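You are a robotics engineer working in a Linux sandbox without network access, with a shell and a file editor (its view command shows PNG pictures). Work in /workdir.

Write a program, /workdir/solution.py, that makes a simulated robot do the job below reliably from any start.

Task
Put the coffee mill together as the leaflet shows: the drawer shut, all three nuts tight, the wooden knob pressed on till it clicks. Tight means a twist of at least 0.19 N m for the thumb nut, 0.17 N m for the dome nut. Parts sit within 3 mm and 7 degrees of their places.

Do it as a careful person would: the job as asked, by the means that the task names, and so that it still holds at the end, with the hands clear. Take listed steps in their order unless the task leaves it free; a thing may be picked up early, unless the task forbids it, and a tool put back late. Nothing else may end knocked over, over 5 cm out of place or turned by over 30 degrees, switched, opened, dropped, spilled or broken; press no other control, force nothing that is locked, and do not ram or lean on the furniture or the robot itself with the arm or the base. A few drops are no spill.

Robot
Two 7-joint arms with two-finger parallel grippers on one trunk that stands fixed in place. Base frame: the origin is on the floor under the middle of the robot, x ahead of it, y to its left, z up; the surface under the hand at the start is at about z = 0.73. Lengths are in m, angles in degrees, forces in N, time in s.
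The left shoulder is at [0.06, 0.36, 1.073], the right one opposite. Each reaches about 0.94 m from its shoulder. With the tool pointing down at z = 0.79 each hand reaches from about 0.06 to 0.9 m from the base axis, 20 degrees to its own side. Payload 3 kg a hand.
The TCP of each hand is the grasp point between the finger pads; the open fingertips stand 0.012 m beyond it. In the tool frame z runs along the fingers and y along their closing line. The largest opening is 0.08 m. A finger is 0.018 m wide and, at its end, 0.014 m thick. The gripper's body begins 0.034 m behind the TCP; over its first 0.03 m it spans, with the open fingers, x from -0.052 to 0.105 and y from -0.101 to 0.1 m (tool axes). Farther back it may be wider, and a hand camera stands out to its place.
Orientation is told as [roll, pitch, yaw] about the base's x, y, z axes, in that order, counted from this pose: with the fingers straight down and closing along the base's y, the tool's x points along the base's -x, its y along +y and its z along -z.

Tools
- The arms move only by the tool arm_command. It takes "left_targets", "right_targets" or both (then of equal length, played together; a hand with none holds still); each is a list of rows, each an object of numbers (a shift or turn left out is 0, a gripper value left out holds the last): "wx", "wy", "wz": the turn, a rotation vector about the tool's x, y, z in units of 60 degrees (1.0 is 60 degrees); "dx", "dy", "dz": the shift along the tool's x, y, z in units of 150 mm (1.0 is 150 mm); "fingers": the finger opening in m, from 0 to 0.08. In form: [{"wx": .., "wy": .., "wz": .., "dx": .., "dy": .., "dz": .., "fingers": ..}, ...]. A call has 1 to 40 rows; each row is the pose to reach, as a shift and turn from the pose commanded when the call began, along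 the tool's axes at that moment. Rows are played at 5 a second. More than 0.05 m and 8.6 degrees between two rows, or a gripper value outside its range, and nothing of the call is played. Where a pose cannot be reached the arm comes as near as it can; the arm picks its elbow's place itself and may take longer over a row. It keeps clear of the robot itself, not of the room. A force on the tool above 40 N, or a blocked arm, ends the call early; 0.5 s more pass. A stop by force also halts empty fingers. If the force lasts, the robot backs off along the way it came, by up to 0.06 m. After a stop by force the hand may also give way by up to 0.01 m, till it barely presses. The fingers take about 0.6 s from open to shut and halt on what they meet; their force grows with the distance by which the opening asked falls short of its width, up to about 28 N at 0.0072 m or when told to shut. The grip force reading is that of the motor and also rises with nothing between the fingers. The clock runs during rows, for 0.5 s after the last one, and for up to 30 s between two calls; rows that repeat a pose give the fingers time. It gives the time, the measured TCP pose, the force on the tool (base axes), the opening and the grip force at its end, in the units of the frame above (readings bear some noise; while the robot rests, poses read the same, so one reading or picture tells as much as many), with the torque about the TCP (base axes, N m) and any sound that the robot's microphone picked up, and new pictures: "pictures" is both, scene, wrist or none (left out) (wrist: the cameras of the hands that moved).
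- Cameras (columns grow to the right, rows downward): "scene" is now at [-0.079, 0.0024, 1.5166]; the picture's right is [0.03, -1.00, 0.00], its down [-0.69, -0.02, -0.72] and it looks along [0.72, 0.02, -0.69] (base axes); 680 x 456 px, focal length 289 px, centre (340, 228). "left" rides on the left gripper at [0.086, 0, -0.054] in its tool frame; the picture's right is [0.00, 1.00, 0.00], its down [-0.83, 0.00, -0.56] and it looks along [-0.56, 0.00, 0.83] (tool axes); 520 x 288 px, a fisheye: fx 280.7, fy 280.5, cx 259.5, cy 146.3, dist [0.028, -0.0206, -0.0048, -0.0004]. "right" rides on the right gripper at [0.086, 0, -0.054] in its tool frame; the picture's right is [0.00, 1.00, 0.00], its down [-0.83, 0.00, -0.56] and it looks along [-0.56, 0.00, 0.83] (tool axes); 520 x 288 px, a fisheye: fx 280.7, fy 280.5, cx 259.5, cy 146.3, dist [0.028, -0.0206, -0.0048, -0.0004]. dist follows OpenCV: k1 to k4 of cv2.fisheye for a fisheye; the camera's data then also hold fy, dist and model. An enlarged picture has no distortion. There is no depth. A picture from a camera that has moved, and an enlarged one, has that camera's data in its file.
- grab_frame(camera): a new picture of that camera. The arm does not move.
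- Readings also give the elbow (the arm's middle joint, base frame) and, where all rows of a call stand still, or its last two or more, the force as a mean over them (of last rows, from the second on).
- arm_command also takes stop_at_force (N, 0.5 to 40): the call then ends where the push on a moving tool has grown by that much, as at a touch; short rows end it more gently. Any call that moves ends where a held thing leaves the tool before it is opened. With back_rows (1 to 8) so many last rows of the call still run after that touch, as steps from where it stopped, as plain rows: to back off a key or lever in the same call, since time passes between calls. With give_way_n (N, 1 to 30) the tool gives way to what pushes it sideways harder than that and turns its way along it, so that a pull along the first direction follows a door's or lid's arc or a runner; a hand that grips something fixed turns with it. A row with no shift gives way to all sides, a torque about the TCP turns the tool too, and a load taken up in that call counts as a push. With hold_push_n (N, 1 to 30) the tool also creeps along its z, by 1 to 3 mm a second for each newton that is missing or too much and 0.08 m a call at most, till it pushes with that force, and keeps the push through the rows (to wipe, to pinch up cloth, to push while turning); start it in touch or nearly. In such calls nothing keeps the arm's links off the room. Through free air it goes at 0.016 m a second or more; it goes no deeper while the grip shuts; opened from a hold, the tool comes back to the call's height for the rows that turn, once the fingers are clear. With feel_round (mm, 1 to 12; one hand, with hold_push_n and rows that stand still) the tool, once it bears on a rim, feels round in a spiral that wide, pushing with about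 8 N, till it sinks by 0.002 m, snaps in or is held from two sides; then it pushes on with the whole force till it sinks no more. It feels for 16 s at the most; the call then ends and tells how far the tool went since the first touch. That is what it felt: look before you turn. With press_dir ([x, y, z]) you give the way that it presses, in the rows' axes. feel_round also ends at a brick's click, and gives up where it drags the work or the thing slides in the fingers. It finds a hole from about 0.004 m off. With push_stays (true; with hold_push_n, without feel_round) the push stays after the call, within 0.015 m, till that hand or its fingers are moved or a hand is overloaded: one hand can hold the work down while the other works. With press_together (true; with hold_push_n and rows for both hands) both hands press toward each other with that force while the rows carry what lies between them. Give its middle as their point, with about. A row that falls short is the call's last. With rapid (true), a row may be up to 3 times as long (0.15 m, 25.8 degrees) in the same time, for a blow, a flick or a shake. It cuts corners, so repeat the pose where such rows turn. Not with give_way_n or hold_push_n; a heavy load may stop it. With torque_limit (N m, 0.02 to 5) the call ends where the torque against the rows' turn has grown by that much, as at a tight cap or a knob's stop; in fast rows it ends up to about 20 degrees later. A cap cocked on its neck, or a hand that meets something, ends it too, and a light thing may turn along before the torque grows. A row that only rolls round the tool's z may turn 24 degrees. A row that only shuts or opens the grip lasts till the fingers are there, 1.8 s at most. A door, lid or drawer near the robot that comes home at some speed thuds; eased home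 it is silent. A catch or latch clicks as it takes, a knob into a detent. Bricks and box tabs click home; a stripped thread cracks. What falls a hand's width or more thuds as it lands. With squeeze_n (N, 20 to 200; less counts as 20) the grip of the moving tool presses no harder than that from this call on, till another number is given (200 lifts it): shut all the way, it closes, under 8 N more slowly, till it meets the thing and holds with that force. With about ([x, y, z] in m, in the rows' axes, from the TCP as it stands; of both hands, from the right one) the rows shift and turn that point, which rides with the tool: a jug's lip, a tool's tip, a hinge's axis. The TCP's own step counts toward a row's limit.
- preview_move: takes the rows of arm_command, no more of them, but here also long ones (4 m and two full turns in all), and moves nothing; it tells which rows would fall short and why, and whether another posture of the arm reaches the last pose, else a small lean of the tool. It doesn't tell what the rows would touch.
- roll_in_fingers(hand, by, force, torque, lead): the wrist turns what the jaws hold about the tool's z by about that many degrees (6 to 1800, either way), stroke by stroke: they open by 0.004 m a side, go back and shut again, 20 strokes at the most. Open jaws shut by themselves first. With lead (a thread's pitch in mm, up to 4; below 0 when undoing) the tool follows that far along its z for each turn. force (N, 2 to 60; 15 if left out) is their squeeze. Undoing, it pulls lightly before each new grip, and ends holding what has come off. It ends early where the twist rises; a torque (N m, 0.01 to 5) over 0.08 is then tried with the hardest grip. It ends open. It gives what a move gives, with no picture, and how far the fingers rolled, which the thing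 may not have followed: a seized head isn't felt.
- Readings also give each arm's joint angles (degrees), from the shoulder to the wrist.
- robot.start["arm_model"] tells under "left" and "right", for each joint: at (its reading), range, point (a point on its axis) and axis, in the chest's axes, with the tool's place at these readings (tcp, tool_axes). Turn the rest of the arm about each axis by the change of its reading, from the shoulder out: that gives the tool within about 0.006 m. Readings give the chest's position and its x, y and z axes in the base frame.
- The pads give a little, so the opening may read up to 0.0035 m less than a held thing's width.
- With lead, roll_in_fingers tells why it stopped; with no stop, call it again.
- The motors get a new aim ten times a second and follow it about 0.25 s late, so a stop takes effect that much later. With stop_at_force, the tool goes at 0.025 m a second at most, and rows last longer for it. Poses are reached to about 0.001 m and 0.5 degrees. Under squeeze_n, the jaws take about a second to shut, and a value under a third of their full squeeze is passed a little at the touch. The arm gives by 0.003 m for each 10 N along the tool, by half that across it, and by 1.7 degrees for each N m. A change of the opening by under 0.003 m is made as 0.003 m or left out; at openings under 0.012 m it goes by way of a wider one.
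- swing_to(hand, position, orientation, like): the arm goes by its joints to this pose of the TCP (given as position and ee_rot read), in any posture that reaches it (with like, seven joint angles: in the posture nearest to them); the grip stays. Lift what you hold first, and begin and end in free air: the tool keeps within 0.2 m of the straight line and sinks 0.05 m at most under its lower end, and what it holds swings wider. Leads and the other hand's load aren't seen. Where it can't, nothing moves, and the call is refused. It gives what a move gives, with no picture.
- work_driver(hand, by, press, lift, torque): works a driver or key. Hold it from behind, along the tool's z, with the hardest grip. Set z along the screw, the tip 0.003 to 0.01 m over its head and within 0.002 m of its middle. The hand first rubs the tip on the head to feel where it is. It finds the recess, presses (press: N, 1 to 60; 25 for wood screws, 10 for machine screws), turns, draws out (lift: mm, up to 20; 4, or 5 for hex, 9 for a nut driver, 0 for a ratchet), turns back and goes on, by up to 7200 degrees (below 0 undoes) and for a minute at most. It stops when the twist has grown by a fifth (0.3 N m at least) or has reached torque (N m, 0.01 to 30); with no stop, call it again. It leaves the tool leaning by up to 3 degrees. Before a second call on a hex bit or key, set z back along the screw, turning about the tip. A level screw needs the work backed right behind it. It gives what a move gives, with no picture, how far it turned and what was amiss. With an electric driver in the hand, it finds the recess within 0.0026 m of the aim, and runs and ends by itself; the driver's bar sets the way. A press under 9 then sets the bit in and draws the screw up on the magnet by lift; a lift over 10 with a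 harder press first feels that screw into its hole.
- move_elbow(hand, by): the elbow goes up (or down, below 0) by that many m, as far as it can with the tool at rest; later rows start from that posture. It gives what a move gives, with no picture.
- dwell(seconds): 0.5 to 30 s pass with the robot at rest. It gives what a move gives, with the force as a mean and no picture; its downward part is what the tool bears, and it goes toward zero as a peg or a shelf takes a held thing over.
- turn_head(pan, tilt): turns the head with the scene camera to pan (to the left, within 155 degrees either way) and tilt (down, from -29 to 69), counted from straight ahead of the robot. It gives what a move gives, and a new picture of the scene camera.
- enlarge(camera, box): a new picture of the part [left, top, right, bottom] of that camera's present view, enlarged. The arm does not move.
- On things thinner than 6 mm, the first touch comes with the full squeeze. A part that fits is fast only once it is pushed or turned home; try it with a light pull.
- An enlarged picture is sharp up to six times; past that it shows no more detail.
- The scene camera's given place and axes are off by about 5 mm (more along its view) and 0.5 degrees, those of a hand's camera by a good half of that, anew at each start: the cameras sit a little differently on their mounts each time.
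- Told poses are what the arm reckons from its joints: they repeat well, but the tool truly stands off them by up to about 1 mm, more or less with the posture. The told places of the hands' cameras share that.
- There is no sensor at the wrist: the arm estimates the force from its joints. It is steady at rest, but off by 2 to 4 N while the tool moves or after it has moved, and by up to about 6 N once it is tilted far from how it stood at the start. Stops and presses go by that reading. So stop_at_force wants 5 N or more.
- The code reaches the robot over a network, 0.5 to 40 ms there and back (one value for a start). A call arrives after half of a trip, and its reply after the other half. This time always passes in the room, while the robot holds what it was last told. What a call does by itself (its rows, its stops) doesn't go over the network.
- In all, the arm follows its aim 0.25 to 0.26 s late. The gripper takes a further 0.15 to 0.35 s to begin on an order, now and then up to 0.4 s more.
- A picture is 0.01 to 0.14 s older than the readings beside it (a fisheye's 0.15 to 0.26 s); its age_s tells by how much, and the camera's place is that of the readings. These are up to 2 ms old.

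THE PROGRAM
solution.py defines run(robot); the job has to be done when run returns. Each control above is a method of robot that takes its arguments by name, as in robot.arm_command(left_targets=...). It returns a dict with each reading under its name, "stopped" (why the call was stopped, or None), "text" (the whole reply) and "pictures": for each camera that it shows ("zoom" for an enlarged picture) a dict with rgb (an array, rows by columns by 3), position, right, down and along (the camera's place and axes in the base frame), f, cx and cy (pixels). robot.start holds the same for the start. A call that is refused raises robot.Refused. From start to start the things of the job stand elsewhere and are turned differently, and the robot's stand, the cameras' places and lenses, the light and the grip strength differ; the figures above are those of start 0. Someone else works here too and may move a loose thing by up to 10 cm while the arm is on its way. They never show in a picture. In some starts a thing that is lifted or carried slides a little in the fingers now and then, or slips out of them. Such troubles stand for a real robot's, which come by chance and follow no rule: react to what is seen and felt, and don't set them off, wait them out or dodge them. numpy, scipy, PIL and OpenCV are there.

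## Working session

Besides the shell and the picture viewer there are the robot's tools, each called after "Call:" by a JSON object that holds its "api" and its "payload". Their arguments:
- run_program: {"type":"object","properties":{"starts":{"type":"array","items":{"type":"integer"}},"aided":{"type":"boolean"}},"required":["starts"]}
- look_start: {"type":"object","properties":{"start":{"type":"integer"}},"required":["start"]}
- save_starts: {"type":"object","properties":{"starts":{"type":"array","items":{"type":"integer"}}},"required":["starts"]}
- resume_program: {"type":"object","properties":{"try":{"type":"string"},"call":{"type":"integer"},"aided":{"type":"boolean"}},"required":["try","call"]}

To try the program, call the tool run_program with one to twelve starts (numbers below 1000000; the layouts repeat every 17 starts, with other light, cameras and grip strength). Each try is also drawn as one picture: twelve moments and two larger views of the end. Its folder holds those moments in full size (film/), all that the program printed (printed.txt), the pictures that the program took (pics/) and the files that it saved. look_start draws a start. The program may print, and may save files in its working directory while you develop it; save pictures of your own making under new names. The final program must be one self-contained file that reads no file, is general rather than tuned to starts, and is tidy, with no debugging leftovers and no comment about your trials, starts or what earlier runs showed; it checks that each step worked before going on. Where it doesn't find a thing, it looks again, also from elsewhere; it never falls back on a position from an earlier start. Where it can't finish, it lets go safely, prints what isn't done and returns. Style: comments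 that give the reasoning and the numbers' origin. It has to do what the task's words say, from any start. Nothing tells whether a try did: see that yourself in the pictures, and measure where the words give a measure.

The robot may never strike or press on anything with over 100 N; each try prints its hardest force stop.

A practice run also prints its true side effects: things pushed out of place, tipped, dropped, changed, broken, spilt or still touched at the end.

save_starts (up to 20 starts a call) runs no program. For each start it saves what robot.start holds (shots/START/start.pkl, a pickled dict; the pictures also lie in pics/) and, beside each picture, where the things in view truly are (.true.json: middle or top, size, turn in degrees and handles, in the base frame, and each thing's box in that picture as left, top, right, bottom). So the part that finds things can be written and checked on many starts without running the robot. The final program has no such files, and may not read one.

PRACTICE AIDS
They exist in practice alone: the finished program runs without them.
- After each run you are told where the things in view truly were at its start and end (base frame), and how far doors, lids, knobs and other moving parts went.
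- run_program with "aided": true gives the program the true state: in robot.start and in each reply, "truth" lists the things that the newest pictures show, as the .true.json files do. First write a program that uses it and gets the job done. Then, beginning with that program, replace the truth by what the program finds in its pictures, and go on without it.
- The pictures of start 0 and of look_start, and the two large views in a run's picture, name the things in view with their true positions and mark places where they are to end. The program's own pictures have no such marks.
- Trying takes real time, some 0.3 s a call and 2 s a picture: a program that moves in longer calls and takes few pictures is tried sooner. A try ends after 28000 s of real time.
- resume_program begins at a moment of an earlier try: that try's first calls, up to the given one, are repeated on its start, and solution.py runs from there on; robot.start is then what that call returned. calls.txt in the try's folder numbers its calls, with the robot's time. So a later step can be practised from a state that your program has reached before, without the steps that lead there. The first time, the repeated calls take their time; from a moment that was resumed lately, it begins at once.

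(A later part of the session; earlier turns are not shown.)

```bash
cd /workdir; cat src/60_bench.py src/70_handling.py
```

```text
# ------------------------------------------------------------------ the bench

TABLE_FRONT = 0.53  # x of its edge
FOUND = 0.4  # merit from which a part counts as seen in a plan
FAR_LEANS = (0, 15, -20, -35, -46)  # for merely moving a part; at -46 the arm reaches farthest


class Hold:
    """A way to take a part: the TCP's place in its frame, its width there and how much wider the jaws open (mm).

    across: the hand's yaws in the part's frame (None if any will do).
    """

    def __init__(self, point, width, spare=16, across=None):
        self.point, self.across = np.array(point) * MM, across
        self.width, self.opening = width * MM, (width + spare) * MM


class Grip:
    """A hand's pose on a hold, in the part's frame."""

    def __init__(self, hand, hold, pose):
        self.hand, self.hold, self.pose = hand, hold, pose


class Part:
    """holds: the first serves to fit it, with the hand at one of the leans; the others only to move it.

    cover: the share of its picture that has its material's hue (upright steel faces mirror the table).
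    """

    def __init__(self, name, shape, material, *holds, leans=(0,), cover=0.7):
        self.name, self.shape, self.holds, self.leans = name, shape, holds, leans
        self.material, self.cover = material, cover
        self.base = self.place = None  # once it is in the mill, its place is counted from the case
        self.held = self.done = False

    @property
    def pose(self):
        return self.base.pose and self.base.pose @ self.place if self.base else self.place

    @pose.setter
    def pose(self, pose):
        self.place = self.base.pose.inverse() @ pose if self.base else pose

    def rest_on(self, base, pose):
        self.base = base
        self.pose = pose

    @property
    def middle(self):
        return self.pose.at(self.shape.middle)

    @property
    def top(self):
        return float(self.pose.at(self.shape.hull)[:, 2].max())


def room(points, things):
    """The least distance from the points to a thing (shape, pose); 0.1 m if it is more."""
    low, high, least = points.min(axis=0), points.max(axis=0), 0.1
    for shape, pose in things:
        middle = pose.at(shape.middle)
        if np.linalg.norm(middle - np.clip(middle, low, high)) < shape.radius + least:
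            least = min(least, float(shape.distance(pose.local(points)).min()))
    return least


def apart(shape, pose, things):
    """The least distance between a shape and the things."""
    return min([room(pose.at(shape.hull), things)] + [room(at.at(other.hull), [(shape, pose)]) for other, at in things])


def hand_room(hand, poses, points, things):
    """The least room round these points of a hand, and round its forearm, at these poses."""
    wrists = np.array([hand.wrist(pose) for pose in poses])
    forearm = np.vstack([wrists + along * unit(hand.shoulder - wrists) for along in (0, 0.06, 0.12, 0.18)])
    return min(room(np.vstack([pose.at(points) for pose in poses]), things), room(forearm, things) - 0.06)


def find_grips(hand, part, pose, things, fitting=True):
    """The grips that a hand has on a part at this pose, the best first: to fit it, or just to move it."""
    found = []
    for hold in part.holds[:1] if fitting else part.holds:
        radial = heading(pose.p - hand.shoulder)
        yaws = radial + np.arange(0, 360, 15) if hold.across is None else pose.yaw + np.array(hold.across)
        points = hand_points(hold.opening)
        for lean, yaw in grid(part.leans if fitting else FAR_LEANS, yaws):
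            grip = stance(pose.at(hold.point), yaw, lean)
            # Leaning, a corner of the fingertip hangs lower than its end did.
            grip = grip.raised(max(0, TABLE + 1.5 * MM - grip.at(hand_points(0))[:, 2].min()))
            if not hand.reaches(grip) and not fitting:  # the last 6 mm are won with the fingertips
                grip = grip @ Pose(6 * MM * UP * (hold.width > 0.02))
            if hand.reaches(grip, STRETCH if fitting else FULL_STRETCH):
                free = hand_room(hand, [grip, grip.raised(30 * MM)], points, things)
                strain = abs(wrap(yaw + 25 * hand.outward)) * 0.02 + abs(lean) * 0.1 + 8 * (not hand.reaches(grip))
                if free > 5 * MM:
                    found.append((strain - min(free / MM, 15), Grip(hand, hold, pose.inverse() @ grip)))
    return [grip for _, grip in sorted(found, key=lambda row: row[0])]


class Bench:
    """Where the parts are, and the ways between them."""

    def __init__(self):
        # The fingertips end 12 mm under the TCP: 1.5 mm over the table, or 1 mm over a shoulder.
        # The case is taken between its bore and its right side, the drawer by its left wall.
        self.case = Part("case", CASE, WOOD, Hold((0, -44.5, 89), 49, 11, [0]))
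        self.drawer = Part("drawer", DRAWER, WOOD, Hold((28, 51.85, 36), 5, across=[0]), leans=(15,))
        self.ring_burr = Part("ring burr", RING_BURR, STEEL, Hold((0, 0, 29.5), 53.7))
        self.cone_burr = Part("cone burr", CONE_BURR, STEEL, Hold((0, 0, 88), 10), cover=0.08)
        # The spindle comes up 42 mm over the hopper's grip: only a leaning palm lets it pass.
        self.hopper = Part("hopper", HOPPER, WOOD, Hold((0, 0, 50), 30.4, 6, [0, 180]), leans=(-36,))
        self.thumb_nuts = [Part("thumb nut", THUMB_NUT, BRASS, Hold((0, 0, 23), 24)) for _ in STUDS]
        self.bush = Part("brass bush", BUSH, BRASS, Hold((0, 0, 19), 22))
        self.setting_ring = Part("setting ring", SETTING_RING, STEEL, Hold((0, 0, 13.5), 34))
        self.collar = Part("steel collar", COLLAR, STEEL, Hold((0, 0, 13.5), 18))
        self.crank = Part("crank", CRANK, STEEL, Hold((0, -22, 13.5), 17.6, across=[90]), Hold((0, -CRANK_THROW, 25), 7.8))
        self.dome_nut = Part("dome nut", DOME_NUT, STEEL, Hold((0, 0, 19), 24.4))
        self.knob = Part("wooden knob", KNOB, WOOD, Hold((0, 0, 30), 28.2))
        self.parts = [self.case, self.drawer, self.ring_burr, self.cone_burr, self.hopper, *self.thumb_nuts,
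                      self.bush, self.setting_ring, self.collar, self.crank, self.dome_nut, self.knob]
        self.site = None  # where the case is to stand

    def standing(self, *skip):
        return [part for part in self.parts if part.pose and not part.held and part not in skip]

    def things(self, *skip):
        return [(part.shape, part.pose) for part in self.standing(*skip)]

    def identify(self, plans):
        """Gives the parts that have no pose the one that the plans show, the large parts first."""
        missing = [part for part in self.parts if not part.place]
        groups = [[part] for part in missing if not part.shape.round] + [[part for part in missing if part.shape.round]]
        for group in groups:
            sightings = []
            for plan in plans:
                plan.screen(self.things())
                for shape, part in {part.shape: part for part in group}.items():
                    sightings += [(merit, shape, pose, plan) for merit, pose in plan.seek(part)]
                if len(group) == 1 and any(row[0] > 0.75 for row in sightings):
                    break

            def votes(sighting):  # small parts can pass for one another in one view, but not in two
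                _, shape, pose, _ = sighting
                same = [row for row in sightings if row[1] is shape and flat(row[2].p - pose.p) < 14 * MM]
                return sighting[0] + shape.round * sum(
                    max([0] + [row[0] for row in same if row[3] is plan]) for plan in plans if plan is not sighting[3])

            for merit, shape, pose, _ in sorted(sightings, key=lambda row: (-round(votes(row), 3), -row[0])):
                for part in group:
                    if merit > FOUND and part.shape is shape and not part.pose and apart(shape, pose, self.things()) > 0:
                        part.pose = pose

    def confirm(self, plans, reach):
        """Fits the loose parts to the plans anew; those that are no longer there lose their pose."""
        for part in self.standing():
            if not part.base:
                for plan in plans:
                    plan.screen(self.things(part))
                rated = [plan.rate(part, part.pose, reach)
                         for plan in plans if plan.shows(part.shape, part.pose)]
                if rated:
                    merit, pose = max(rated, key=lambda row: row[0])
                    part.pose = pose if merit > FOUND else None

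    def free_round(self, hand, poses, gap):
        """The least room round a hand and its load at these poses."""
        points = hand_points(gap)
        if hand.part:
            points = np.vstack([points, hand.held.at(hand.part.shape.hull)])
        return hand_room(hand, poses, points, self.things())

    def travel(self, hand, goal, rest=0, fingers=None):
        """Up, across and down, no higher than it takes to pass 15 mm clear of everything."""
        gap = max(hand.gap, fingers or 0)
        for level in max(hand.aim.p[2], goal.p[2]) + np.arange(0, 0.25, 0.015):
            start, end = (pose.raised(level - pose.p[2]) for pose in (hand.aim, goal))
            if self.free_round(hand, [start, *hand.between(start, end, 20 * MM)], gap) > 15 * MM:
                break
        if start.p[2] > hand.aim.p[2] + 0.1 * MM and not hand.go(start):
            raise Trouble("a hand met something on its way up")
        hand.raise_elbow()
        if not hand.go(end, goal, rest=rest, fingers=fingers) or hand.miss(goal)[0] > 6 * MM:
            raise Trouble("a hand did not get where it was sent")

    def park(self, hand):
        """Takes a hand to its own side; one with a load stays low over the table."""
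        home = stance([0.48, 0.33 * hand.outward, 1.0], 0)
        if hand.part:
            home = Pose([0.62, 0.33 * hand.outward, TABLE + 0.1], hand.aim.R)
        if hand.miss(home)[0] > 0.01:
            self.travel(hand, home)

    # The case stands at the limit of both arms' reach, so it is first brought to a site near
    # the table's front edge, square to the robot; the drawer then comes in from over that edge.

    def in_the_way(self, part, site, hands):
        """Whether a part has to be moved before the mill grows at the site."""
        if apart(part.shape, part.pose, [(CASE, site), (DRAWER, site.shifted([-0.19, 0, 0]))]) < 12 * MM:
            return True
        things = self.things(part, self.case, self.drawer)
        now, then = (any(find_grips(hand, part, part.pose, things + mill, False) for hand in hands)
                     for mill in ([], self.mill_at(site, part)))
        return now and not then

    def mill_at(self, site, part):
        """The bulk of the mill by the time that a part's turn comes."""
        later = self.parts.index(part) > self.parts.index(self.cone_burr)
        return [(CASE, site)] + [(CONE_BURR, site.raised(0.063))] * later

    def choose_site(self, hands):
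        """Picks the site that asks for the fewest parts to be moved."""
        costs = []
        for x, y in grid(TABLE_FRONT + np.array([0.1, 0.12, 0.14]), np.arange(-0.04, 0.101, 0.01)):
            site, cost = upright([x, y, TABLE]), 3 * abs(y - 0.03) + 3 * abs(x - 0.65)
            for part in self.standing(self.case, self.drawer):
                if flat(part.middle - site.p) < 0.24:
                    things = self.things(part, self.case, self.drawer) + self.mill_at(site, part)
                    gap = apart(part.shape, part.pose, [(CASE, site)])
                    cost += gap < 12 * MM or not any(find_grips(hand, part, part.pose, things) for hand in hands)
                    cost += 5 * max(0, 0.06 - gap)
            costs.append((cost, site))
        self.site = min(costs, key=lambda row: row[0])[1]

    def free_spot(self, part, grip, takers):
        """The nearest place where this grip can set a part down, and one of the takers take it to fit it."""
        others = self.things(part)
        mill = [] if self.case.done else self.mill_at(self.site, self.knob)
        things = others + mill
        spots = grid(np.arange(0.57, 0.78, 0.02), np.arange(-0.38, 0.381, 0.02), [TABLE])
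        # A long part is set square to the robot, which is how its holds are easiest to reach.
        yaws = part.pose.yaw + np.array([0, 40, -40]) if part.shape.round else [0.0]
        for spot in sorted(spots, key=lambda spot: flat(spot - part.pose.p)):
            for pose in (upright(spot, yaw) for yaw in yaws):
                held = pose @ grip.pose
                if (pose.at(part.shape.hull)[:, 0].min() > TABLE_FRONT + 0.025 and grip.hand.reaches(held)
                        and apart(part.shape, pose, things) > 35 * MM
                        and hand_room(grip.hand, [held, held.raised(0.03)], hand_points(grip.hold.opening), others) > 0.01
                        and any(len(find_grips(hand, part, pose, things)) > 3 * part.shape.round for hand in takers)):
                    return pose
        return None


# ------------------------------------------------------- measuring and taking

LOOK_REST = 4  # rows at rest before a picture: the arm lags by 0.26 s, and so does the camera
SURE = 0.6  # share of a part's edges that must show for it to count as found
MOUNT_SPREAD = (3, 3, 4, 0.4, 0.4, 0.4)
# Stations (x, y, z, yaw, lean) from which a hand's camera sees its half of the table: from the front
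# and from outside; then from over the middle and from further in, which shows what the mill hides.
SURVEY = (((0.65, 0.2, 1.05, 0, -10), (0.72, 0.26, 1.03, -70, -14)),
          ((0.72, 0.14, 1.05, 60, -14), (0.8, 0.2, 1.06, 0, -34)))


class Handler:
    def __init__(self, robot):
        self.link = Link(robot)
        self.hands = self.left, self.right = Hand(self.link, "left"), Hand(self.link, "right")
        self.bench = Bench()

    def use(self, hand):
        """Gets the other hand out of this one's way."""
        self.bench.park(self.left if hand is self.right else self.right)

    def scan(self, hand, x, y, z, yaw, lean):
        """A plan of the hand's half of the table, from a station given as for the left hand."""
        side = hand.outward
        self.bench.travel(hand, stance([x, y * side, z], yaw * side, lean), rest=LOOK_REST, fingers=0.08)
        tiles = [hand.look(np.array([x, y * side, TABLE]), 0.145) for x, y in grid([0.63, 0.85], [0.1, 0.32])]
        middle, half = np.array([TABLE_FRONT + 0.22, 0.2 * side]), np.array([0.22, 0.23])
        return Plan(tiles, middle - half, middle + half)

    def survey(self):
        """Looks over the table with the empty hands, from more sides while a part is missing. Gives the plans."""
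        plans = {hand: [] for hand in (self.right, self.left) if not hand.part}
        for stations in SURVEY:
            for hand in plans:
                if stations is not SURVEY[0] or any(part.done for part in self.bench.parts):
                    self.use(hand)
                plans[hand] += [self.scan(hand, *station) for station in stations]
            every = [plan for row in zip(*plans.values()) for plan in row]
            self.bench.confirm(every, 3)
            self.bench.identify(every)
            if all(part.place for part in self.bench.parts):
                break
        return plans

    def sight(self, hand, part, margin=6 * MM, focus=None):
        """A view of a part, or of the ball (middle, radius) of it that matters."""
        middle, radius = focus or (part.middle, part.shape.radius)
        return hand.look(middle, radius + margin, self.bench.things(part))

    def hover(self, hand, point, least):
        """The lowest level, from `least` up, at which the hand can turn right round over a point."""
        for level in least + np.arange(0, 0.2, 0.005):
            poses = [stance([*point[:2], level], yaw) for yaw in range(0, 360, 20)]
            if self.bench.free_round(hand, poses, hand.gap) > 16 * MM:
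                break
        return level

    def both_sides(self, hand, point, least, yaw):
        """Two stations over a point, the second at this yaw. From two sides, height and distance come apart."""
        level, yaw = self.hover(hand, point, least), hand.unwound(yaw)
        other = yaw - 140 * np.sign(yaw + 30 * hand.outward + 0.1)
        other = np.clip(other * -hand.outward, -70, 200) * -hand.outward
        return [stance([*point[:2], level], angle) for angle in (other, yaw)]

    def calibrate(self, hand, part):
        """Finds how the camera sits on its mount, from views of one part from all round, near and far."""
        views = []
        level = self.hover(hand, part.middle, part.top + 25 * MM)
        for yaw, back, aside, up in ((-65, 0, 0, 0), (15, 25, 30, 0), (95, 0, 0, 0), (175, 25, -30, 0), (70, 30, 0, 80)):
            turned = stance([*part.middle[:2], level + up * MM], -yaw * hand.outward)
            self.bench.travel(hand, turned @ Pose([back * MM, aside * MM, 0]), rest=LOOK_REST)
            views.append(self.sight(hand, part, 12 * MM))
        spread = (8, 8, 0, 0.1, 0.1, 0 if part.shape.round else 3)
        fit = fit_shape(views, part.shape, views[0].settle(part.shape, part.pose, 12), spread, 6, MOUNT_SPREAD)
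        if min(fit.support) < SURE:
            raise Astray(part)
        part.pose, hand.eye = upright(fit.pose.p, fit.pose.yaw), hand.eye @ fit.mount
        return fit.mount

    def measure(self, hand, part, stations, fingers=None, reach=4, focus=None):
        """Fits a part that stands level to views from these stations."""
        views = []
        for station in stations:
            self.bench.travel(hand, station, rest=LOOK_REST, fingers=fingers)
            views.append(self.sight(hand, part, focus=focus))
        spread = (reach, reach, 0.5, 0, 0, 0 if part.shape in TURNED else reach)
        start = views[0].settle(part.shape, part.pose, 2 * reach)
        fit = max((fit_shape(views, part.shape, pose, spread, within) for pose, within in ((start, 2), (part.pose, reach))),
                  key=lambda fit: sum(fit.support))
        if min(fit.support) < SURE:
            raise Astray(part)
        part.pose = fit.pose

    def check_load(self, hand):
        """Looks how the held part sits in the fingers. Tells whether it has slid."""
        part, held = hand.part, hand.held
        shape = part.shape
        view = hand.look((hand.pose @ held).at(shape.middle), shape.radius + 8 * MM, self.bench.things())
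        view.camera, view.screens = hand.eye, [(other, hand.pose.inverse() @ pose) for other, pose in view.screens]
        spread = (1, 1, 1, 1, 2, 0 if shape in TURNED else 2)
        fits = [fit_shape([view], shape, held, spread, 1.5)]
        # Between flat pads a part can slide in x and z, and swing about the closing line.
        shifts = grid(np.arange(-10, 11), [0], np.arange(-14, 5)) * MM
        starts = []
        for pitch in np.arange(-15, 16, 3 if shape.radius < 30 * MM else 1.5):
            swung = held.swung([0, pitch, 0], np.zeros(3))
            scores = view.match(shape, swung, shifts, 0.5 * MM)
            starts.append((scores.max(), swung.shifted(shifts[scores.argmax()])))
        for _, start in sorted(starts, key=lambda row: -row[0])[:2]:
            fits.append(fit_shape([view], shape, start, spread, 1.5))
        fit = max(fits, key=lambda fit: fit.support[0] + 0.05 * (fit is fits[0]))
        if fit.support[0] < SURE:
            raise Trouble(f"the {part.name} hangs askew in the fingers")
        # One picture is good to about 0.6 mm along its line of sight; within that the grip knows better.
        slid = np.linalg.norm(fit.pose.at(shape.hull) - held.at(shape.hull), axis=1).max() > 0.8 * MM
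        if slid:
            hand.held = fit.pose
        return slid

    def take(self, part, grip):
        """Measures a part, grips it and lifts it 15 mm."""
        hand, hold = grip.hand, grip.hold
        self.use(hand)
        goal = part.pose @ grip.pose
        if goal.tilt < 1 and part.shape.round:
            stations = self.both_sides(hand, part.middle, part.top + 30 * MM, goal.yaw)
        else:
            stations = [goal.raised(part.top + 70 * MM - goal.p[2])]
        self.measure(hand, part, stations, hold.opening)
        goal = part.pose @ grip.pose
        # A last look from just above, in case someone has moved it meanwhile.
        self.bench.travel(hand, goal.raised(part.top + 20 * MM - goal.p[2]), rest=LOOK_REST)
        last = fit_shape([self.sight(hand, part)], part.shape, part.pose, (2, 2, 1, 0, 0, 0), 2)
        if last.support[0] < SURE or flat(last.pose.p - part.pose.p) > 2 * MM:
            raise Astray(part)
        if hand.go(goal, stride=5 * MM, stop_at_force=8):
            hand.trim(goal)
            hand.set_fingers(0.0, 6)
        if abs(hand.gap - hold.width) > 4 * MM:
            hand.set_fingers(hold.opening, 4)
            raise Astray(part)
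        held = hand.pose.inverse() @ part.pose
        part.held, hand.part, hand.opening = True, part, hold.opening
        hand.held = held.shifted([0, -held.at(hold.point)[1], 0])  # the jaws draw it to their middle
        hand.go(goal.raised(15 * MM), stride=8 * MM)

    def relay(self, part, takers):
        """Moves a part to a place where one of the takers can take it to fit it."""
        things = self.bench.things(part)
        for hand in sorted(self.hands, key=lambda hand: flat(part.middle - hand.shoulder)):
            for grip in find_grips(hand, part, part.pose, things, fitting=False)[:4]:
                spot = self.bench.free_spot(part, grip, takers)
                if spot:
                    self.take(part, grip)
                    return self.set_down(hand, spot)
        raise Trouble(f"no hand can get at the {part.name}")

    def fetch(self, part, hands):
        """Takes a part to fit it, with the nearest of these hands that can. Tells which."""
        for hand in hands:
            if hand.part is part:
                return hand
        if not part.pose:
            raise Astray(part)
        for _ in range(3):
            for hand in sorted(hands, key=lambda hand: flat(part.middle - hand.shoulder)):
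                for grip in find_grips(hand, part, part.pose, self.bench.things(part)):
                    self.take(part, grip)
                    return hand
            self.relay(part, hands)
        raise Trouble(f"the {part.name} cannot be brought within reach")

    def let_go(self, hand, rise=40 * MM):
        hand.unload()
        hand.set_fingers(hand.opening, 4)
        hand.go(hand.aim.raised(rise), stride=15 * MM, rest=LOOK_REST)

    def lower(self, hand, seat, entry, point=(0, 0, 0)):
        """Sets the held part down at `seat`; it begins to go in `entry` above it.

        Tells how far it stayed above the seat.
        """
        def goal():
            return seat @ hand.held.inverse()

        self.bench.travel(hand, goal().raised(entry + 8 * MM), rest=LOOK_REST)
        self.check_load(hand)
        hand.go(goal().raised(entry + 2 * MM), stride=4 * MM)
        hand.trim(goal().raised(entry + 2 * MM), hand.held.at(point))
        hand.go(goal().raised(-1.5 * MM), stride=3 * MM, stop_at_force=6)
        return (hand.pose @ hand.held).p[2] - seat.p[2]

    def set_down(self, hand, pose):
        part = hand.part
        self.lower(hand, pose, 0)
        self.let_go(hand)
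        part.pose = upright([*part.pose.p[:2], TABLE], part.pose.yaw)
```

```bash
cd /workdir; cat src/80_steps.py dev/dbg.py dev/x15.py dev/mk.sh
```

```text
# ----------------------------------------------------------- the leaflet's steps
# Heights are in mm over the case's foot, as measured on the parts and on the finished mill.

RING_SEAT, CONE_SEAT, HOPPER_SEAT, NUT_SEAT, STUD_TIP = 69, 63, 85, 90, 101
BUSH_SEAT, SETTING_SEAT, COLLAR_SEAT, CRANK_SEAT, DOME_SEAT, SPINDLE_TIP = 127, 140, 148, 159, 167.3, 177
DRAWER_SEAT = (-65, 0, 10)
SEATED = 1.5 * MM  # half of what the task allows
NUT_OPENING = 31 * MM  # the nuts are 24 mm across


class Job(Handler):
    def seat(self, x, y, z, yaw=0):
        return self.bench.case.pose @ upright(np.array([x, y, z]) * MM, yaw)

    def on_spindle(self, z):
        return self.bench.cone_burr.pose.at(UP * (z - CONE_SEAT) * MM)

    def inspect(self, hand, part, seat, spread=(1, 1, 3, 0, 0, 0)):
        """Looks whether a part that was let go sits at its seat in the mill."""
        part.rest_on(self.bench.case, seat)
        fit = fit_shape([self.sight(hand, part)], part.shape, seat, spread, 2.5)
        if fit.support[0] < SURE or np.linalg.norm(fit.pose.p - seat.p) > 3 * MM:
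            raise Trouble(f"the {part.name} does not sit in its place")

    def put(self, hand, locate, entry, point=(0, 0, 0)):
        """Lowers the held part onto the seat that `locate` measures; if it catches, measures again."""
        for _ in range(3):
            seat = locate()
            if self.lower(hand, seat, entry * MM, point) < SEATED:
                return seat
            hand.go((seat @ hand.held.inverse()).raised((entry + 8) * MM), stride=5 * MM)
        raise Trouble(f"the {hand.part.name} does not go down to its seat")

    def facing(self, hand, point, yaw):
        """The pose of the held round part at a point, with the hand at this yaw."""
        return upright(point, yaw + hand.held.yaw)

    def get_ready(self):
        """Finds the parts, and how the two cameras sit on the hands."""
        bench = self.bench
        plans = self.survey()
        for hand, part in (self.left, bench.drawer), (self.right, bench.ring_burr):
            if not part.pose:
                raise Astray(part)
            if hand.eye is hand.told_eye:
                self.use(hand)
                mount = self.calibrate(hand, part)
                for plan in plans[hand]:
                    plan.remount(mount)
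        bench.confirm(sum(plans.values(), []), 6)
        near, far = bench.thumb_nuts  # the right hand gets the one that stands nearer to it
        if near.place and far.place and near.place.p[1] < far.place.p[1]:
            near.place, far.place = far.place, near.place

    def place_case(self):
        bench, case = self.bench, self.bench.case
        for part in case, bench.drawer:
            if not part.pose:
                raise Astray(part)
        if not self.right.part:
            bench.choose_site(self.hands)
            for part in bench.standing(case, bench.drawer):
                if bench.in_the_way(part, bench.site, self.hands):
                    self.relay(part, self.hands)
            # There is seldom room to put the drawer aside, so the left hand keeps it meanwhile.
            self.fetch(bench.drawer, [self.left])
            grips = find_grips(self.right, case, case.pose, bench.things(case), fitting=False)
            if not grips:
                raise Trouble("the case is out of reach")
            self.take(case, grips[0])
        self.set_down(self.right, bench.site)

    def fit_drawer(self):
        """The drawer has 0.6 mm of play a side, so it goes in with its left corner first."""
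        bench, case, drawer = self.bench, self.bench.case, self.bench.drawer
        hand = self.left
        if not drawer.base:
            self.fetch(drawer, [hand])
            self.use(hand)

            def corner(x, y, yaw=0, z=12.5):  # the hand's pose that puts that corner here, 2.5 mm off the floor
                return self.seat(x, y, z, yaw) @ Pose([-114.1 * MM, -54.35 * MM, 0]) @ hand.held.inverse()

            self.measure(hand, case, [corner(54, 54, z=142), corner(4, 54, z=122)])
            bench.travel(hand, corner(-90, 52, -4), rest=LOOK_REST)
            self.check_load(hand)
            hand.go(corner(-69, 52, -4), stride=8 * MM, rest=1)
            for way in (-60.8, 52, -4), (-60.3, 56.2, -4), (-58, 56, -0.5), (-46, 54.35):
                hand.go(corner(*way), stride=3 * MM, stop_at_force=8)
            # The case slides at 3 N, less than the arm can feel, so the camera tells whether it caught.
            hand.go(rest=LOOK_REST)
            fit = fit_shape([hand.look(self.seat(-65, 0, 50).p, 0.09)], CASE, case.pose, (4, 2, 0.5, 0, 0, 2), 4)
            if fit.support[0] < SURE or flat(fit.pose.p - case.pose.p) > 4 * MM:
                hand.go(corner(-90, 54.35), stride=8 * MM)
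                raise Astray(case)
            hand.go(corner(4, 54.35), stride=5 * MM, stop_at_force=8)
            hand.go(corner(4, 54.35, z=10))
            drawer.rest_on(case, hand.unload().pose)
            hand.set_fingers(hand.opening, 4)
            hand.go(hand.aim @ Pose(0.04 * UP))

        def pusher(x):  # leaning fingertips on the drawer's knob, which stands 24.5 mm before its origin
            return self.seat(x, 0, 38) @ stance([0, 0, 0], 0, 25)

        hand.go(pusher(-160).raised(0.04), pusher(-160), fingers=0.0, rest=2)
        hand.go(pusher(-102), stride=5 * MM, stop_at_force=8)
        hand.go(pusher(-130), pusher(-130).raised(0.09), rest=LOOK_REST, fingers=0.08)
        drawer.pose = self.seat(*DRAWER_SEAT)
        self.measure(hand, case, [hand.aim])
        self.inspect(hand, drawer, self.seat(*DRAWER_SEAT), (3, 1, 1, 0, 0, 1))

    def sharpen_eyes(self):
        """The case is larger and plainer than the parts that the cameras were first set by."""
        for hand in self.hands:
            self.use(hand)
            self.calibrate(hand, self.bench.case)

    def fit_burr(self, part, z, entry):
        hand, case = self.fetch(part, [self.right]), self.bench.case

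        def locate():
            self.measure(hand, case, self.both_sides(hand, case.pose.p, TABLE + 0.15, 30))
            seat = self.facing(hand, self.seat(0, 0, z).p, 30)
            # The spindle's square lies square to the case, so that the crank can point to the right.
            return seat if part.shape in TURNED else upright(seat.p, seat.yaw + wrap(case.pose.yaw - seat.yaw, 90))

        seat = self.put(hand, locate, entry)
        self.let_go(hand)
        self.inspect(hand, part, seat)

    def fit_hopper(self):
        hopper, case = self.bench.hopper, self.bench.case
        hand = self.fetch(hopper, [self.left])

        def locate():
            seat = min((self.seat(0, 0, HOPPER_SEAT, yaw) for yaw in (45, 225)),
                       key=lambda seat: abs(wrap((seat @ hand.held.inverse()).yaw)))
            over, place = (seat @ hand.held.inverse()).raised(0.11), case.pose.inverse() @ seat
            self.measure(hand, case, [over @ Pose([0, aside, 0]) for aside in (0.09, -0.09, 0)])
            return case.pose @ place

        seat = self.put(hand, locate, SPINDLE_TIP - HOPPER_SEAT)
        self.let_go(hand, 0.07)
        self.inspect(hand, hopper, seat, (2, 2, 2, 0, 0, 2))

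    def strokes(self, hand, start, count, sweep=90):
        """Shuts, turns clockwise, opens and turns back, so many times. The arm's own roll takes too much room."""
        poses = [stance(start.p, start.yaw - angle) for angle in np.linspace(0, sweep, 5)]
        hand.go(stance(start.p, hand.aim.yaw), start)
        rows = hand.rows(poses[:1], 0.0) + hand.rows(poses[1:]) + hand.rows(poses[-1:], NUT_OPENING) + hand.rows(poses[-2::-1])
        if self.link.call("arm_command", **{hand.side + "_targets": rows * count})["stopped"]:
            hand.aim = hand.pose
            raise Trouble("the hand was stopped while it turned a nut")

    def screw_down(self, hand, start, turns, pitch, torque):
        """Runs a nut down and tightens it; `start` is the hand's pose at the head of each stroke, with the nut down."""
        for left in range(turns, 0, -1):
            self.strokes(hand, start.raised(left * pitch), 4)
        for _ in range(5):
            # The twist that the arm reads ripples by 0.15 N m, so 0.3 is the least that it can stop at.
            for _ in range(6):
                hand.go(stance(start.p, hand.aim.yaw), start)
                hand.set_fingers(0.0, 1)
                free = hand.go(*(stance(start.p, start.yaw - angle) for angle in range(10, 91, 10)), torque_limit=0.3)
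                hand.set_fingers(NUT_OPENING, 1)
                if not free:
                    break
            self.strokes(hand, start, 2, 30)  # the pads slip at about 0.36 N m
            reply = self.link.call("roll_in_fingers", hand=hand.side, by=40, force=15, torque=torque)
            hand.aim = hand.pose
            if "torque asked for" in (reply["stopped"] or ""):
                return
        raise Trouble("a nut does not come tight")

    def fit_thumb_nut(self, stud):
        bench, case = self.bench, self.bench.case
        hand = self.left if stud == "near" else self.right
        nut = bench.thumb_nuts[list(STUDS).index(stud)]
        # The strokes swing the hand 45 degrees either way from facing the spindle, clear of the hopper.
        yaw = case.pose.yaw + heading(-np.array(STUDS[stud])) + 45
        self.fetch(nut, [hand])

        def locate():
            tip = self.seat(*STUDS[stud], STUD_TIP).p
            self.measure(hand, case, self.both_sides(hand, tip, TABLE + 0.15, yaw), reach=3, focus=(tip, 0.04))
            return self.facing(hand, self.seat(*STUDS[stud], NUT_SEAT).p, yaw)

        self.lower(hand, locate(), (STUD_TIP - NUT_SEAT) * MM)
        nut.rest_on(case, hand.unload().pose)
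        hand.set_fingers(NUT_OPENING, 1)
        self.screw_down(hand, stance(self.seat(*STUDS[stud], NUT_SEAT + 23).p, yaw), 5, 1 * MM, 0.21)
        hand.go(hand.aim.raised(0.03), rest=LOOK_REST)
        self.measure(hand, case, [hand.aim], reach=3)
        self.inspect(hand, nut, self.seat(*STUDS[stud], NUT_SEAT))

    def find_spindle(self, hand, yaw):
        tip = self.on_spindle(SPINDLE_TIP)
        self.measure(hand, self.bench.cone_burr, self.both_sides(hand, tip, tip[2] + 0.03, yaw), reach=2,
                     focus=(tip - 15 * MM * UP, 25 * MM))

    def fit_on_spindle(self, part, z):
        hand = self.fetch(part, [self.right])

        def locate():
            self.find_spindle(hand, 30)
            return self.facing(hand, self.on_spindle(z), 30)

        seat = self.put(hand, locate, SPINDLE_TIP - z)
        self.let_go(hand)
        self.inspect(hand, part, seat)

    def fit_crank(self):
        bench = self.bench
        hand = self.fetch(bench.crank, [self.right])

        def locate():
            self.find_spindle(hand, bench.case.pose.yaw + 90)
            yaw = bench.case.pose.yaw + wrap(bench.cone_burr.pose.yaw - bench.case.pose.yaw, 90)
            return upright(self.on_spindle(CRANK_SEAT), yaw)

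        seat = self.put(hand, locate, SPINDLE_TIP - CRANK_SEAT)
        self.let_go(hand)
        self.inspect(hand, bench.crank, seat, (1, 1, 3, 1, 1, 3))

    def steps(self):
        """(what it does, the part that it finishes, how)"""
        bench = self.bench
        return [("finding the parts", None, self.get_ready),
                ("setting up the case", bench.case, self.place_case),
                ("shutting the drawer in the case", bench.drawer, self.fit_drawer),
                ("checking the cameras", None, self.sharpen_eyes),
                ("fitting the ring burr", bench.ring_burr, lambda: self.fit_burr(bench.ring_burr, RING_SEAT, 17)),
                ("fitting the cone burr", bench.cone_burr, lambda: self.fit_burr(bench.cone_burr, CONE_SEAT, 8)),
                ("fitting the hopper", bench.hopper, self.fit_hopper),
                ("tightening the near thumb nut", bench.thumb_nuts[0], lambda: self.fit_thumb_nut("near")),
                ("tightening the far thumb nut", bench.thumb_nuts[1], lambda: self.fit_thumb_nut("far")),
                ("fitting the brass bush", bench.bush, lambda: self.fit_on_spindle(bench.bush, BUSH_SEAT)),
                ("fitting the setting ring", bench.setting_ring, lambda: self.fit_on_spindle(bench.setting_ring, SETTING_SEAT)),
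                ("fitting the steel collar", bench.collar, lambda: self.fit_on_spindle(bench.collar, COLLAR_SEAT)),
                ("fitting the crank", bench.crank, self.fit_crank)]

    def recover(self, trouble):
        """Lifts the hands clear and, if a part has gone astray, looks for it."""
        for hand in self.hands:
            if not hand.part:
                hand.set_fingers(max(hand.gap, hand.opening), 3)
            hand.go(hand.aim.raised(30 * MM), stride=10 * MM)
        if isinstance(trouble, Astray):
            if not trouble.part.base:
                trouble.part.pose = None
            self.survey()

    def attempt(self, step):
        """Does a step, up to five times over."""
        for left in range(4, -1, -1):
            try:
                return step()
            except Trouble as trouble:
                if not left:
                    raise
                print(f"{trouble}; trying again")
                self.recover(trouble)

# ---- development helpers (not part of the final program)
import pickle, os, time
SHAPES={'mill case':CASE,'mill drawer':DRAWER,'ring burr':RING_BURR,'cone burr':CONE_BURR,'copper hopper':HOPPER,'brass bush':BUSH,'setting ring':SETTING_RING,'steel collar':COLLAR,'crank':CRANK,'thumb nut':THUMB_NUT,'dome nut':DOME_NUT,'wooden knob':KNOB}
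def true_pose(t):
    sh=SHAPES[t['name']]; P=upright([0,0,0],t['yaw']+90); m=P.at(sh.middle)
    return upright([t['centre'][0]-m[0],t['centre'][1]-m[1],t['foot_top_z'][0]],t['yaw']+90)
def truth(link,name,k=0):
    L=[t for t in link.readings.get('truth',[]) if t['name']==name]
    return L[k] if len(L)>k else None
def tsay(link,*names):
    for t in link.readings.get('truth',[]):
        if t['name'] in names: print('   T',t['name'],t['centre'],'yaw',t['yaw']+90,'tilt',t['tilt'],t['foot_top_z'])
def ps(p): return f"({p.p[0]*1000:.2f},{p.p[1]*1000:.2f},{p.p[2]*1000:.2f} r{np.round(Rotation.from_matrix(p.R).as_euler('xyz',degrees=True),2).tolist()})"
def say(h,tag='',goal=None):
    r=h.link.readings
    e='' if goal is None else f" err {np.round((h.pose.p-goal.p)*1000,2).tolist()} {np.round(turn_vector(h.pose.R@goal.R.T),2).tolist()}"
    print(f"{tag} {h.side[0]} t{r['clock']:.0f} {ps(h.pose)}{e} F{h.read('contact_force')} T{h.read('ft_torque')} gap {h.gap} {h.read('grasp_force')}", r['stopped'] or '')
def extra(h):
    t=h.link.readings['text'].split('\n')
    print('   |',' | '.join(x for x in t if not x.startswith(('left','right','chest','head','clock','truth')))[:600])
_n=[0]
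def draw(v,items,tag=''):
    im=(255*(v.rgb/255.)**0.7).astype(np.uint8).copy()
    for sh,po in items:
        _,px,n=v.outline(sh,po)
        for p in px: cv2.circle(im,tuple(np.round(p*16).astype(int)),14,(0,255,255),-1,cv2.LINE_AA,4)
    _n[0]+=1
    cv2.imwrite(f'v{_n[0]:03d}_{tag}.jpg',im[::-1,::-1,::-1])
def shot(link,cam,box=None,tag=''):
    r=link.call('enlarge',camera=cam,box=box)['pictures']['zoom'] if box else link.robot.grab_frame(camera=cam)['pictures'][cam]
    _n[0]+=1; im=(255*(r['rgb']/255.)**0.7).astype(np.uint8)
    cv2.imwrite(f'v{_n[0]:03d}_{tag}.jpg',im[:,:,::-1] if cam=='scene' else im[::-1,::-1,::-1])
NAMES={id(v):k.split()[-1] if k.split()[-1] not in('burr','nut') else k.split()[0] for k,v in SHAPES.items()}
TRUE={'case':'mill case','drawer':'mill drawer','hopper':'copper hopper'}
_fit=fit_shape; VERB=[1]; KEEP=[1]; LAST=[]
def fit_shape(views,shape,pose,spread,reach,mount_spread=(0,)*6):
    f=_fit(views,shape,pose,spread,reach,mount_spread); LAST.append((f,views[-1],shape)); del LAST[:-5]
    if VERB[0] and not isinstance(views[0],Plan):
        nm=NAMES.get(id(shape),'?')
        d=(f.pose.p-pose.p)*1000
        print(f"  fit[{_n[0]+1}] {nm} {ps(f.pose)} d{np.round(d,2).tolist()} sup{np.round(f.support,2).tolist()}"+(f" mount {ps(f.mount)}" if any(mount_spread) else ''))
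        if KEEP[0]: pickle.dump((nm,pk(f.pose),pk(f.mount),[(v.rgb,pk(v.camera),v.f,v.centre,[(NAMES.get(id(a)),pk(b)) for a,b in v.screens]) for v in views]),open(f'f{_n[0]+1:03d}_{nm}.pkl','wb'))
        v=views[-1]; c=v.camera; v.camera=c@f.mount; draw(v,[(shape,f.pose)],nm); v.camera=c
    return f
_go=Hand.go
def go(self,*a,**k):
    r=_go(self,*a,**k)
    if not r: say(self,'  STOP')
    return r
Hand.go=go
def from_truth(job):
    seen={}
    for p in job.bench.parts:
        nm=TRUE.get(p.name,p.name); k=seen.get(nm,0); seen[nm]=k+1
        t=truth(job.link,nm,k)
        if t: p.pose=true_pose(t)
def pk(p): return None if p is None else (p.p,p.R)
def upk(t): return None if t is None else Pose(*t)
def save_state(job,tag):
    P=job.bench.parts
    st=dict(parts=[(pk(p.place),p.held,p.base is not None,p.done) for p in P],hands=[(pk(h.eye),pk(h.aim),P.index(h.part) if h.part else None,pk(h.held),h.lens,pk(h.told_eye),h.opening) for h in job.hands],calls=CALLS[0],site=pk(job.bench.site))
    pickle.dump(st,open(f'state_{tag}.pkl','wb')); print('== state',tag,'call',CALLS[0],'t',job.link.readings['clock'],f'cpu {time.process_time():.0f}')
CALLS=[0]; _call=Link.call
def call(self,name,**k):
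    CALLS[0]+=1; return _call(self,name,**k)
Link.call=call
def load_state(robot,cls,path):
    st=pickle.load(open(path,'rb')); CALLS[0]=st['calls']
    robot.start=dict(robot.start); pics={}
    for s,h in zip(('left','right'),st['hands']): pics[s]=h[4]
    robot.start['pictures']=pics
    job=cls(robot)
    for p,(a,b,c,d) in zip(job.bench.parts,st['parts']): p.place,p.held,p.base,p.done=upk(a),b,job.bench.case if c else None,d
    job.bench.site=upk(st['site'])
    for h,(e,a,l,s,_,te,h.opening) in zip(job.hands,st['hands']):
        h.told_eye,h.eye,h.aim,h.held=upk(te),upk(e),upk(a),upk(s); h.part=None if l is None else job.bench.parts[l]
    return job

_inh=Handler.check_load
def check_load(self,h):
    was=h.held; VERB[0]=0; LAST.clear()
    try: return _inh(self,h)
    finally:
        VERB[0]=1; f,v,sh=max(LAST,key=lambda r:r[0].support[0]+0.05*(r is LAST[0]))
        print(f'  load[{_n[0]+1}]',h.part.name,ps(was),'seen d',np.round((f.pose.p-was.p)*1000,2).tolist(),np.round(turn_vector(f.pose.R@was.R.T),2).tolist(),np.round([r[0].support[0] for r in LAST],2).tolist(),'SLID' if h.held is not was else '','gap',h.gap)
        draw(v,[(sh,f.pose)],'held')
Handler.check_load=check_load
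def attempt(f):
    import traceback
    try: f()
    except Exception: print(traceback.format_exc()[-700:])
_re=Hand.raise_elbow
def raise_elbow(self):
    e=self.read('elbow'); t=self.link.readings['clock']; _re(self)
    if self.link.readings['clock']!=t: print('  elbow',self.side,np.round(e,2).tolist(),'->',np.round(self.read('elbow'),2).tolist(),f"{self.link.readings['clock']-t:.1f}s")
Hand.raise_elbow=raise_elbow

TRUTH={}
def call(self,name,**k):
    CALLS[0]+=1; r=_call(self,name,**k)
    for nm in {t['name'] for t in r.get('truth',[])}: TRUTH[nm]=[t for t in r['truth'] if t['name']==nm]
    for key in r:
        if not key.startswith(('left','right','chest','head','clock','truth','text','pictures','stopped','fingers rolled','strokes','arm_model')) and r[key]: print(f"  KEY t{r.get('clock')} call {CALLS[0]}",key,str(r[key])[:200])
    return r
Link.call=call
def tshort(*names):
    for n in names or TRUTH:
        for t in TRUTH.get(n,[]):
            if n in SHAPES: print('   T',n,t['centre'],'yaw',t['yaw']+90,'tilt',t['tilt'],t['foot_top_z'])
_lower=Handler.lower
def lower(self,hand,seat,*a,**k):
    r=_lower(self,hand,seat,*a,**k); print(f'  lowered {hand.part.name}: {r*1000:.2f} above, F',hand.read('contact_force')); return r
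Handler.lower=lower
_take=Handler.take
def take(self,part,grip):
    print(f"  take {part.name} {grip.hand.side} t{self.link.readings['clock']:.0f}",ps(part.pose@grip.pose)); _take(self,part,grip); print('  taken gap',grip.hand.gap,grip.hand.read('grasp_force'))
Handler.take=take
_survey=Handler.survey
def survey(self):
    r=_survey(self); row=[]
    for p in self.bench.parts:
        T=TRUTH.get(TRUE.get(p.name,p.name))
        if not p.place: row.append(p.name+' MISSING')
        elif T and not p.base and not p.held:
            e=min(flat(true_pose(t).p-p.pose.p) for t in T)*1000
            if e>4: row.append(f'{p.name} {e:.0f}')
    print(f"  survey t{self.link.readings['clock']:.0f}",row)
    for h in r:
        for pl in r[h]: _n[0]+=1; cv2.imwrite(f'v{_n[0]:03d}_plan.jpg',pl.rgb[...,::-1])
    return r
Handler.survey=survey
_recover=Job.recover
def recover(self,trouble):
    print(f"  RECOVER t{self.link.readings['clock']:.0f} call {CALLS[0]}"); shot(self.link,'scene',[200,130,500,330],'recover')
    if isinstance(trouble,Astray): tshort(TRUE.get(trouble.part.name,trouble.part.name))
    _recover(self,trouble)
Job.recover=recover
def play(J,first=0,last=99):
    import traceback
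    for k,(name,part,step) in enumerate(J.steps()):
        if first<=k<=last:
            print(f'#{k} {name}')
            try: J.attempt(step)
            except Exception: print(traceback.format_exc()[-900:]); tshort(); shot(J.link,'scene',[200,130,500,330],'fail'); return False
            if part: part.done=True; tshort(TRUE.get(part.name,part.name),*(['mill case'] if part.base else []))
            save_state(J,str(k))
    return True
def run(robot):
    KEEP[0]=0; play(Job(robot))
#!/bin/bash
# mk.sh EXPERIMENT : builds solution.py from the modules, the helpers and an experiment
cd /workdir; cat src/[0-9]*.py dev/dbg.py "$@" > solution.py; python3 -m py_compile solution.py
```

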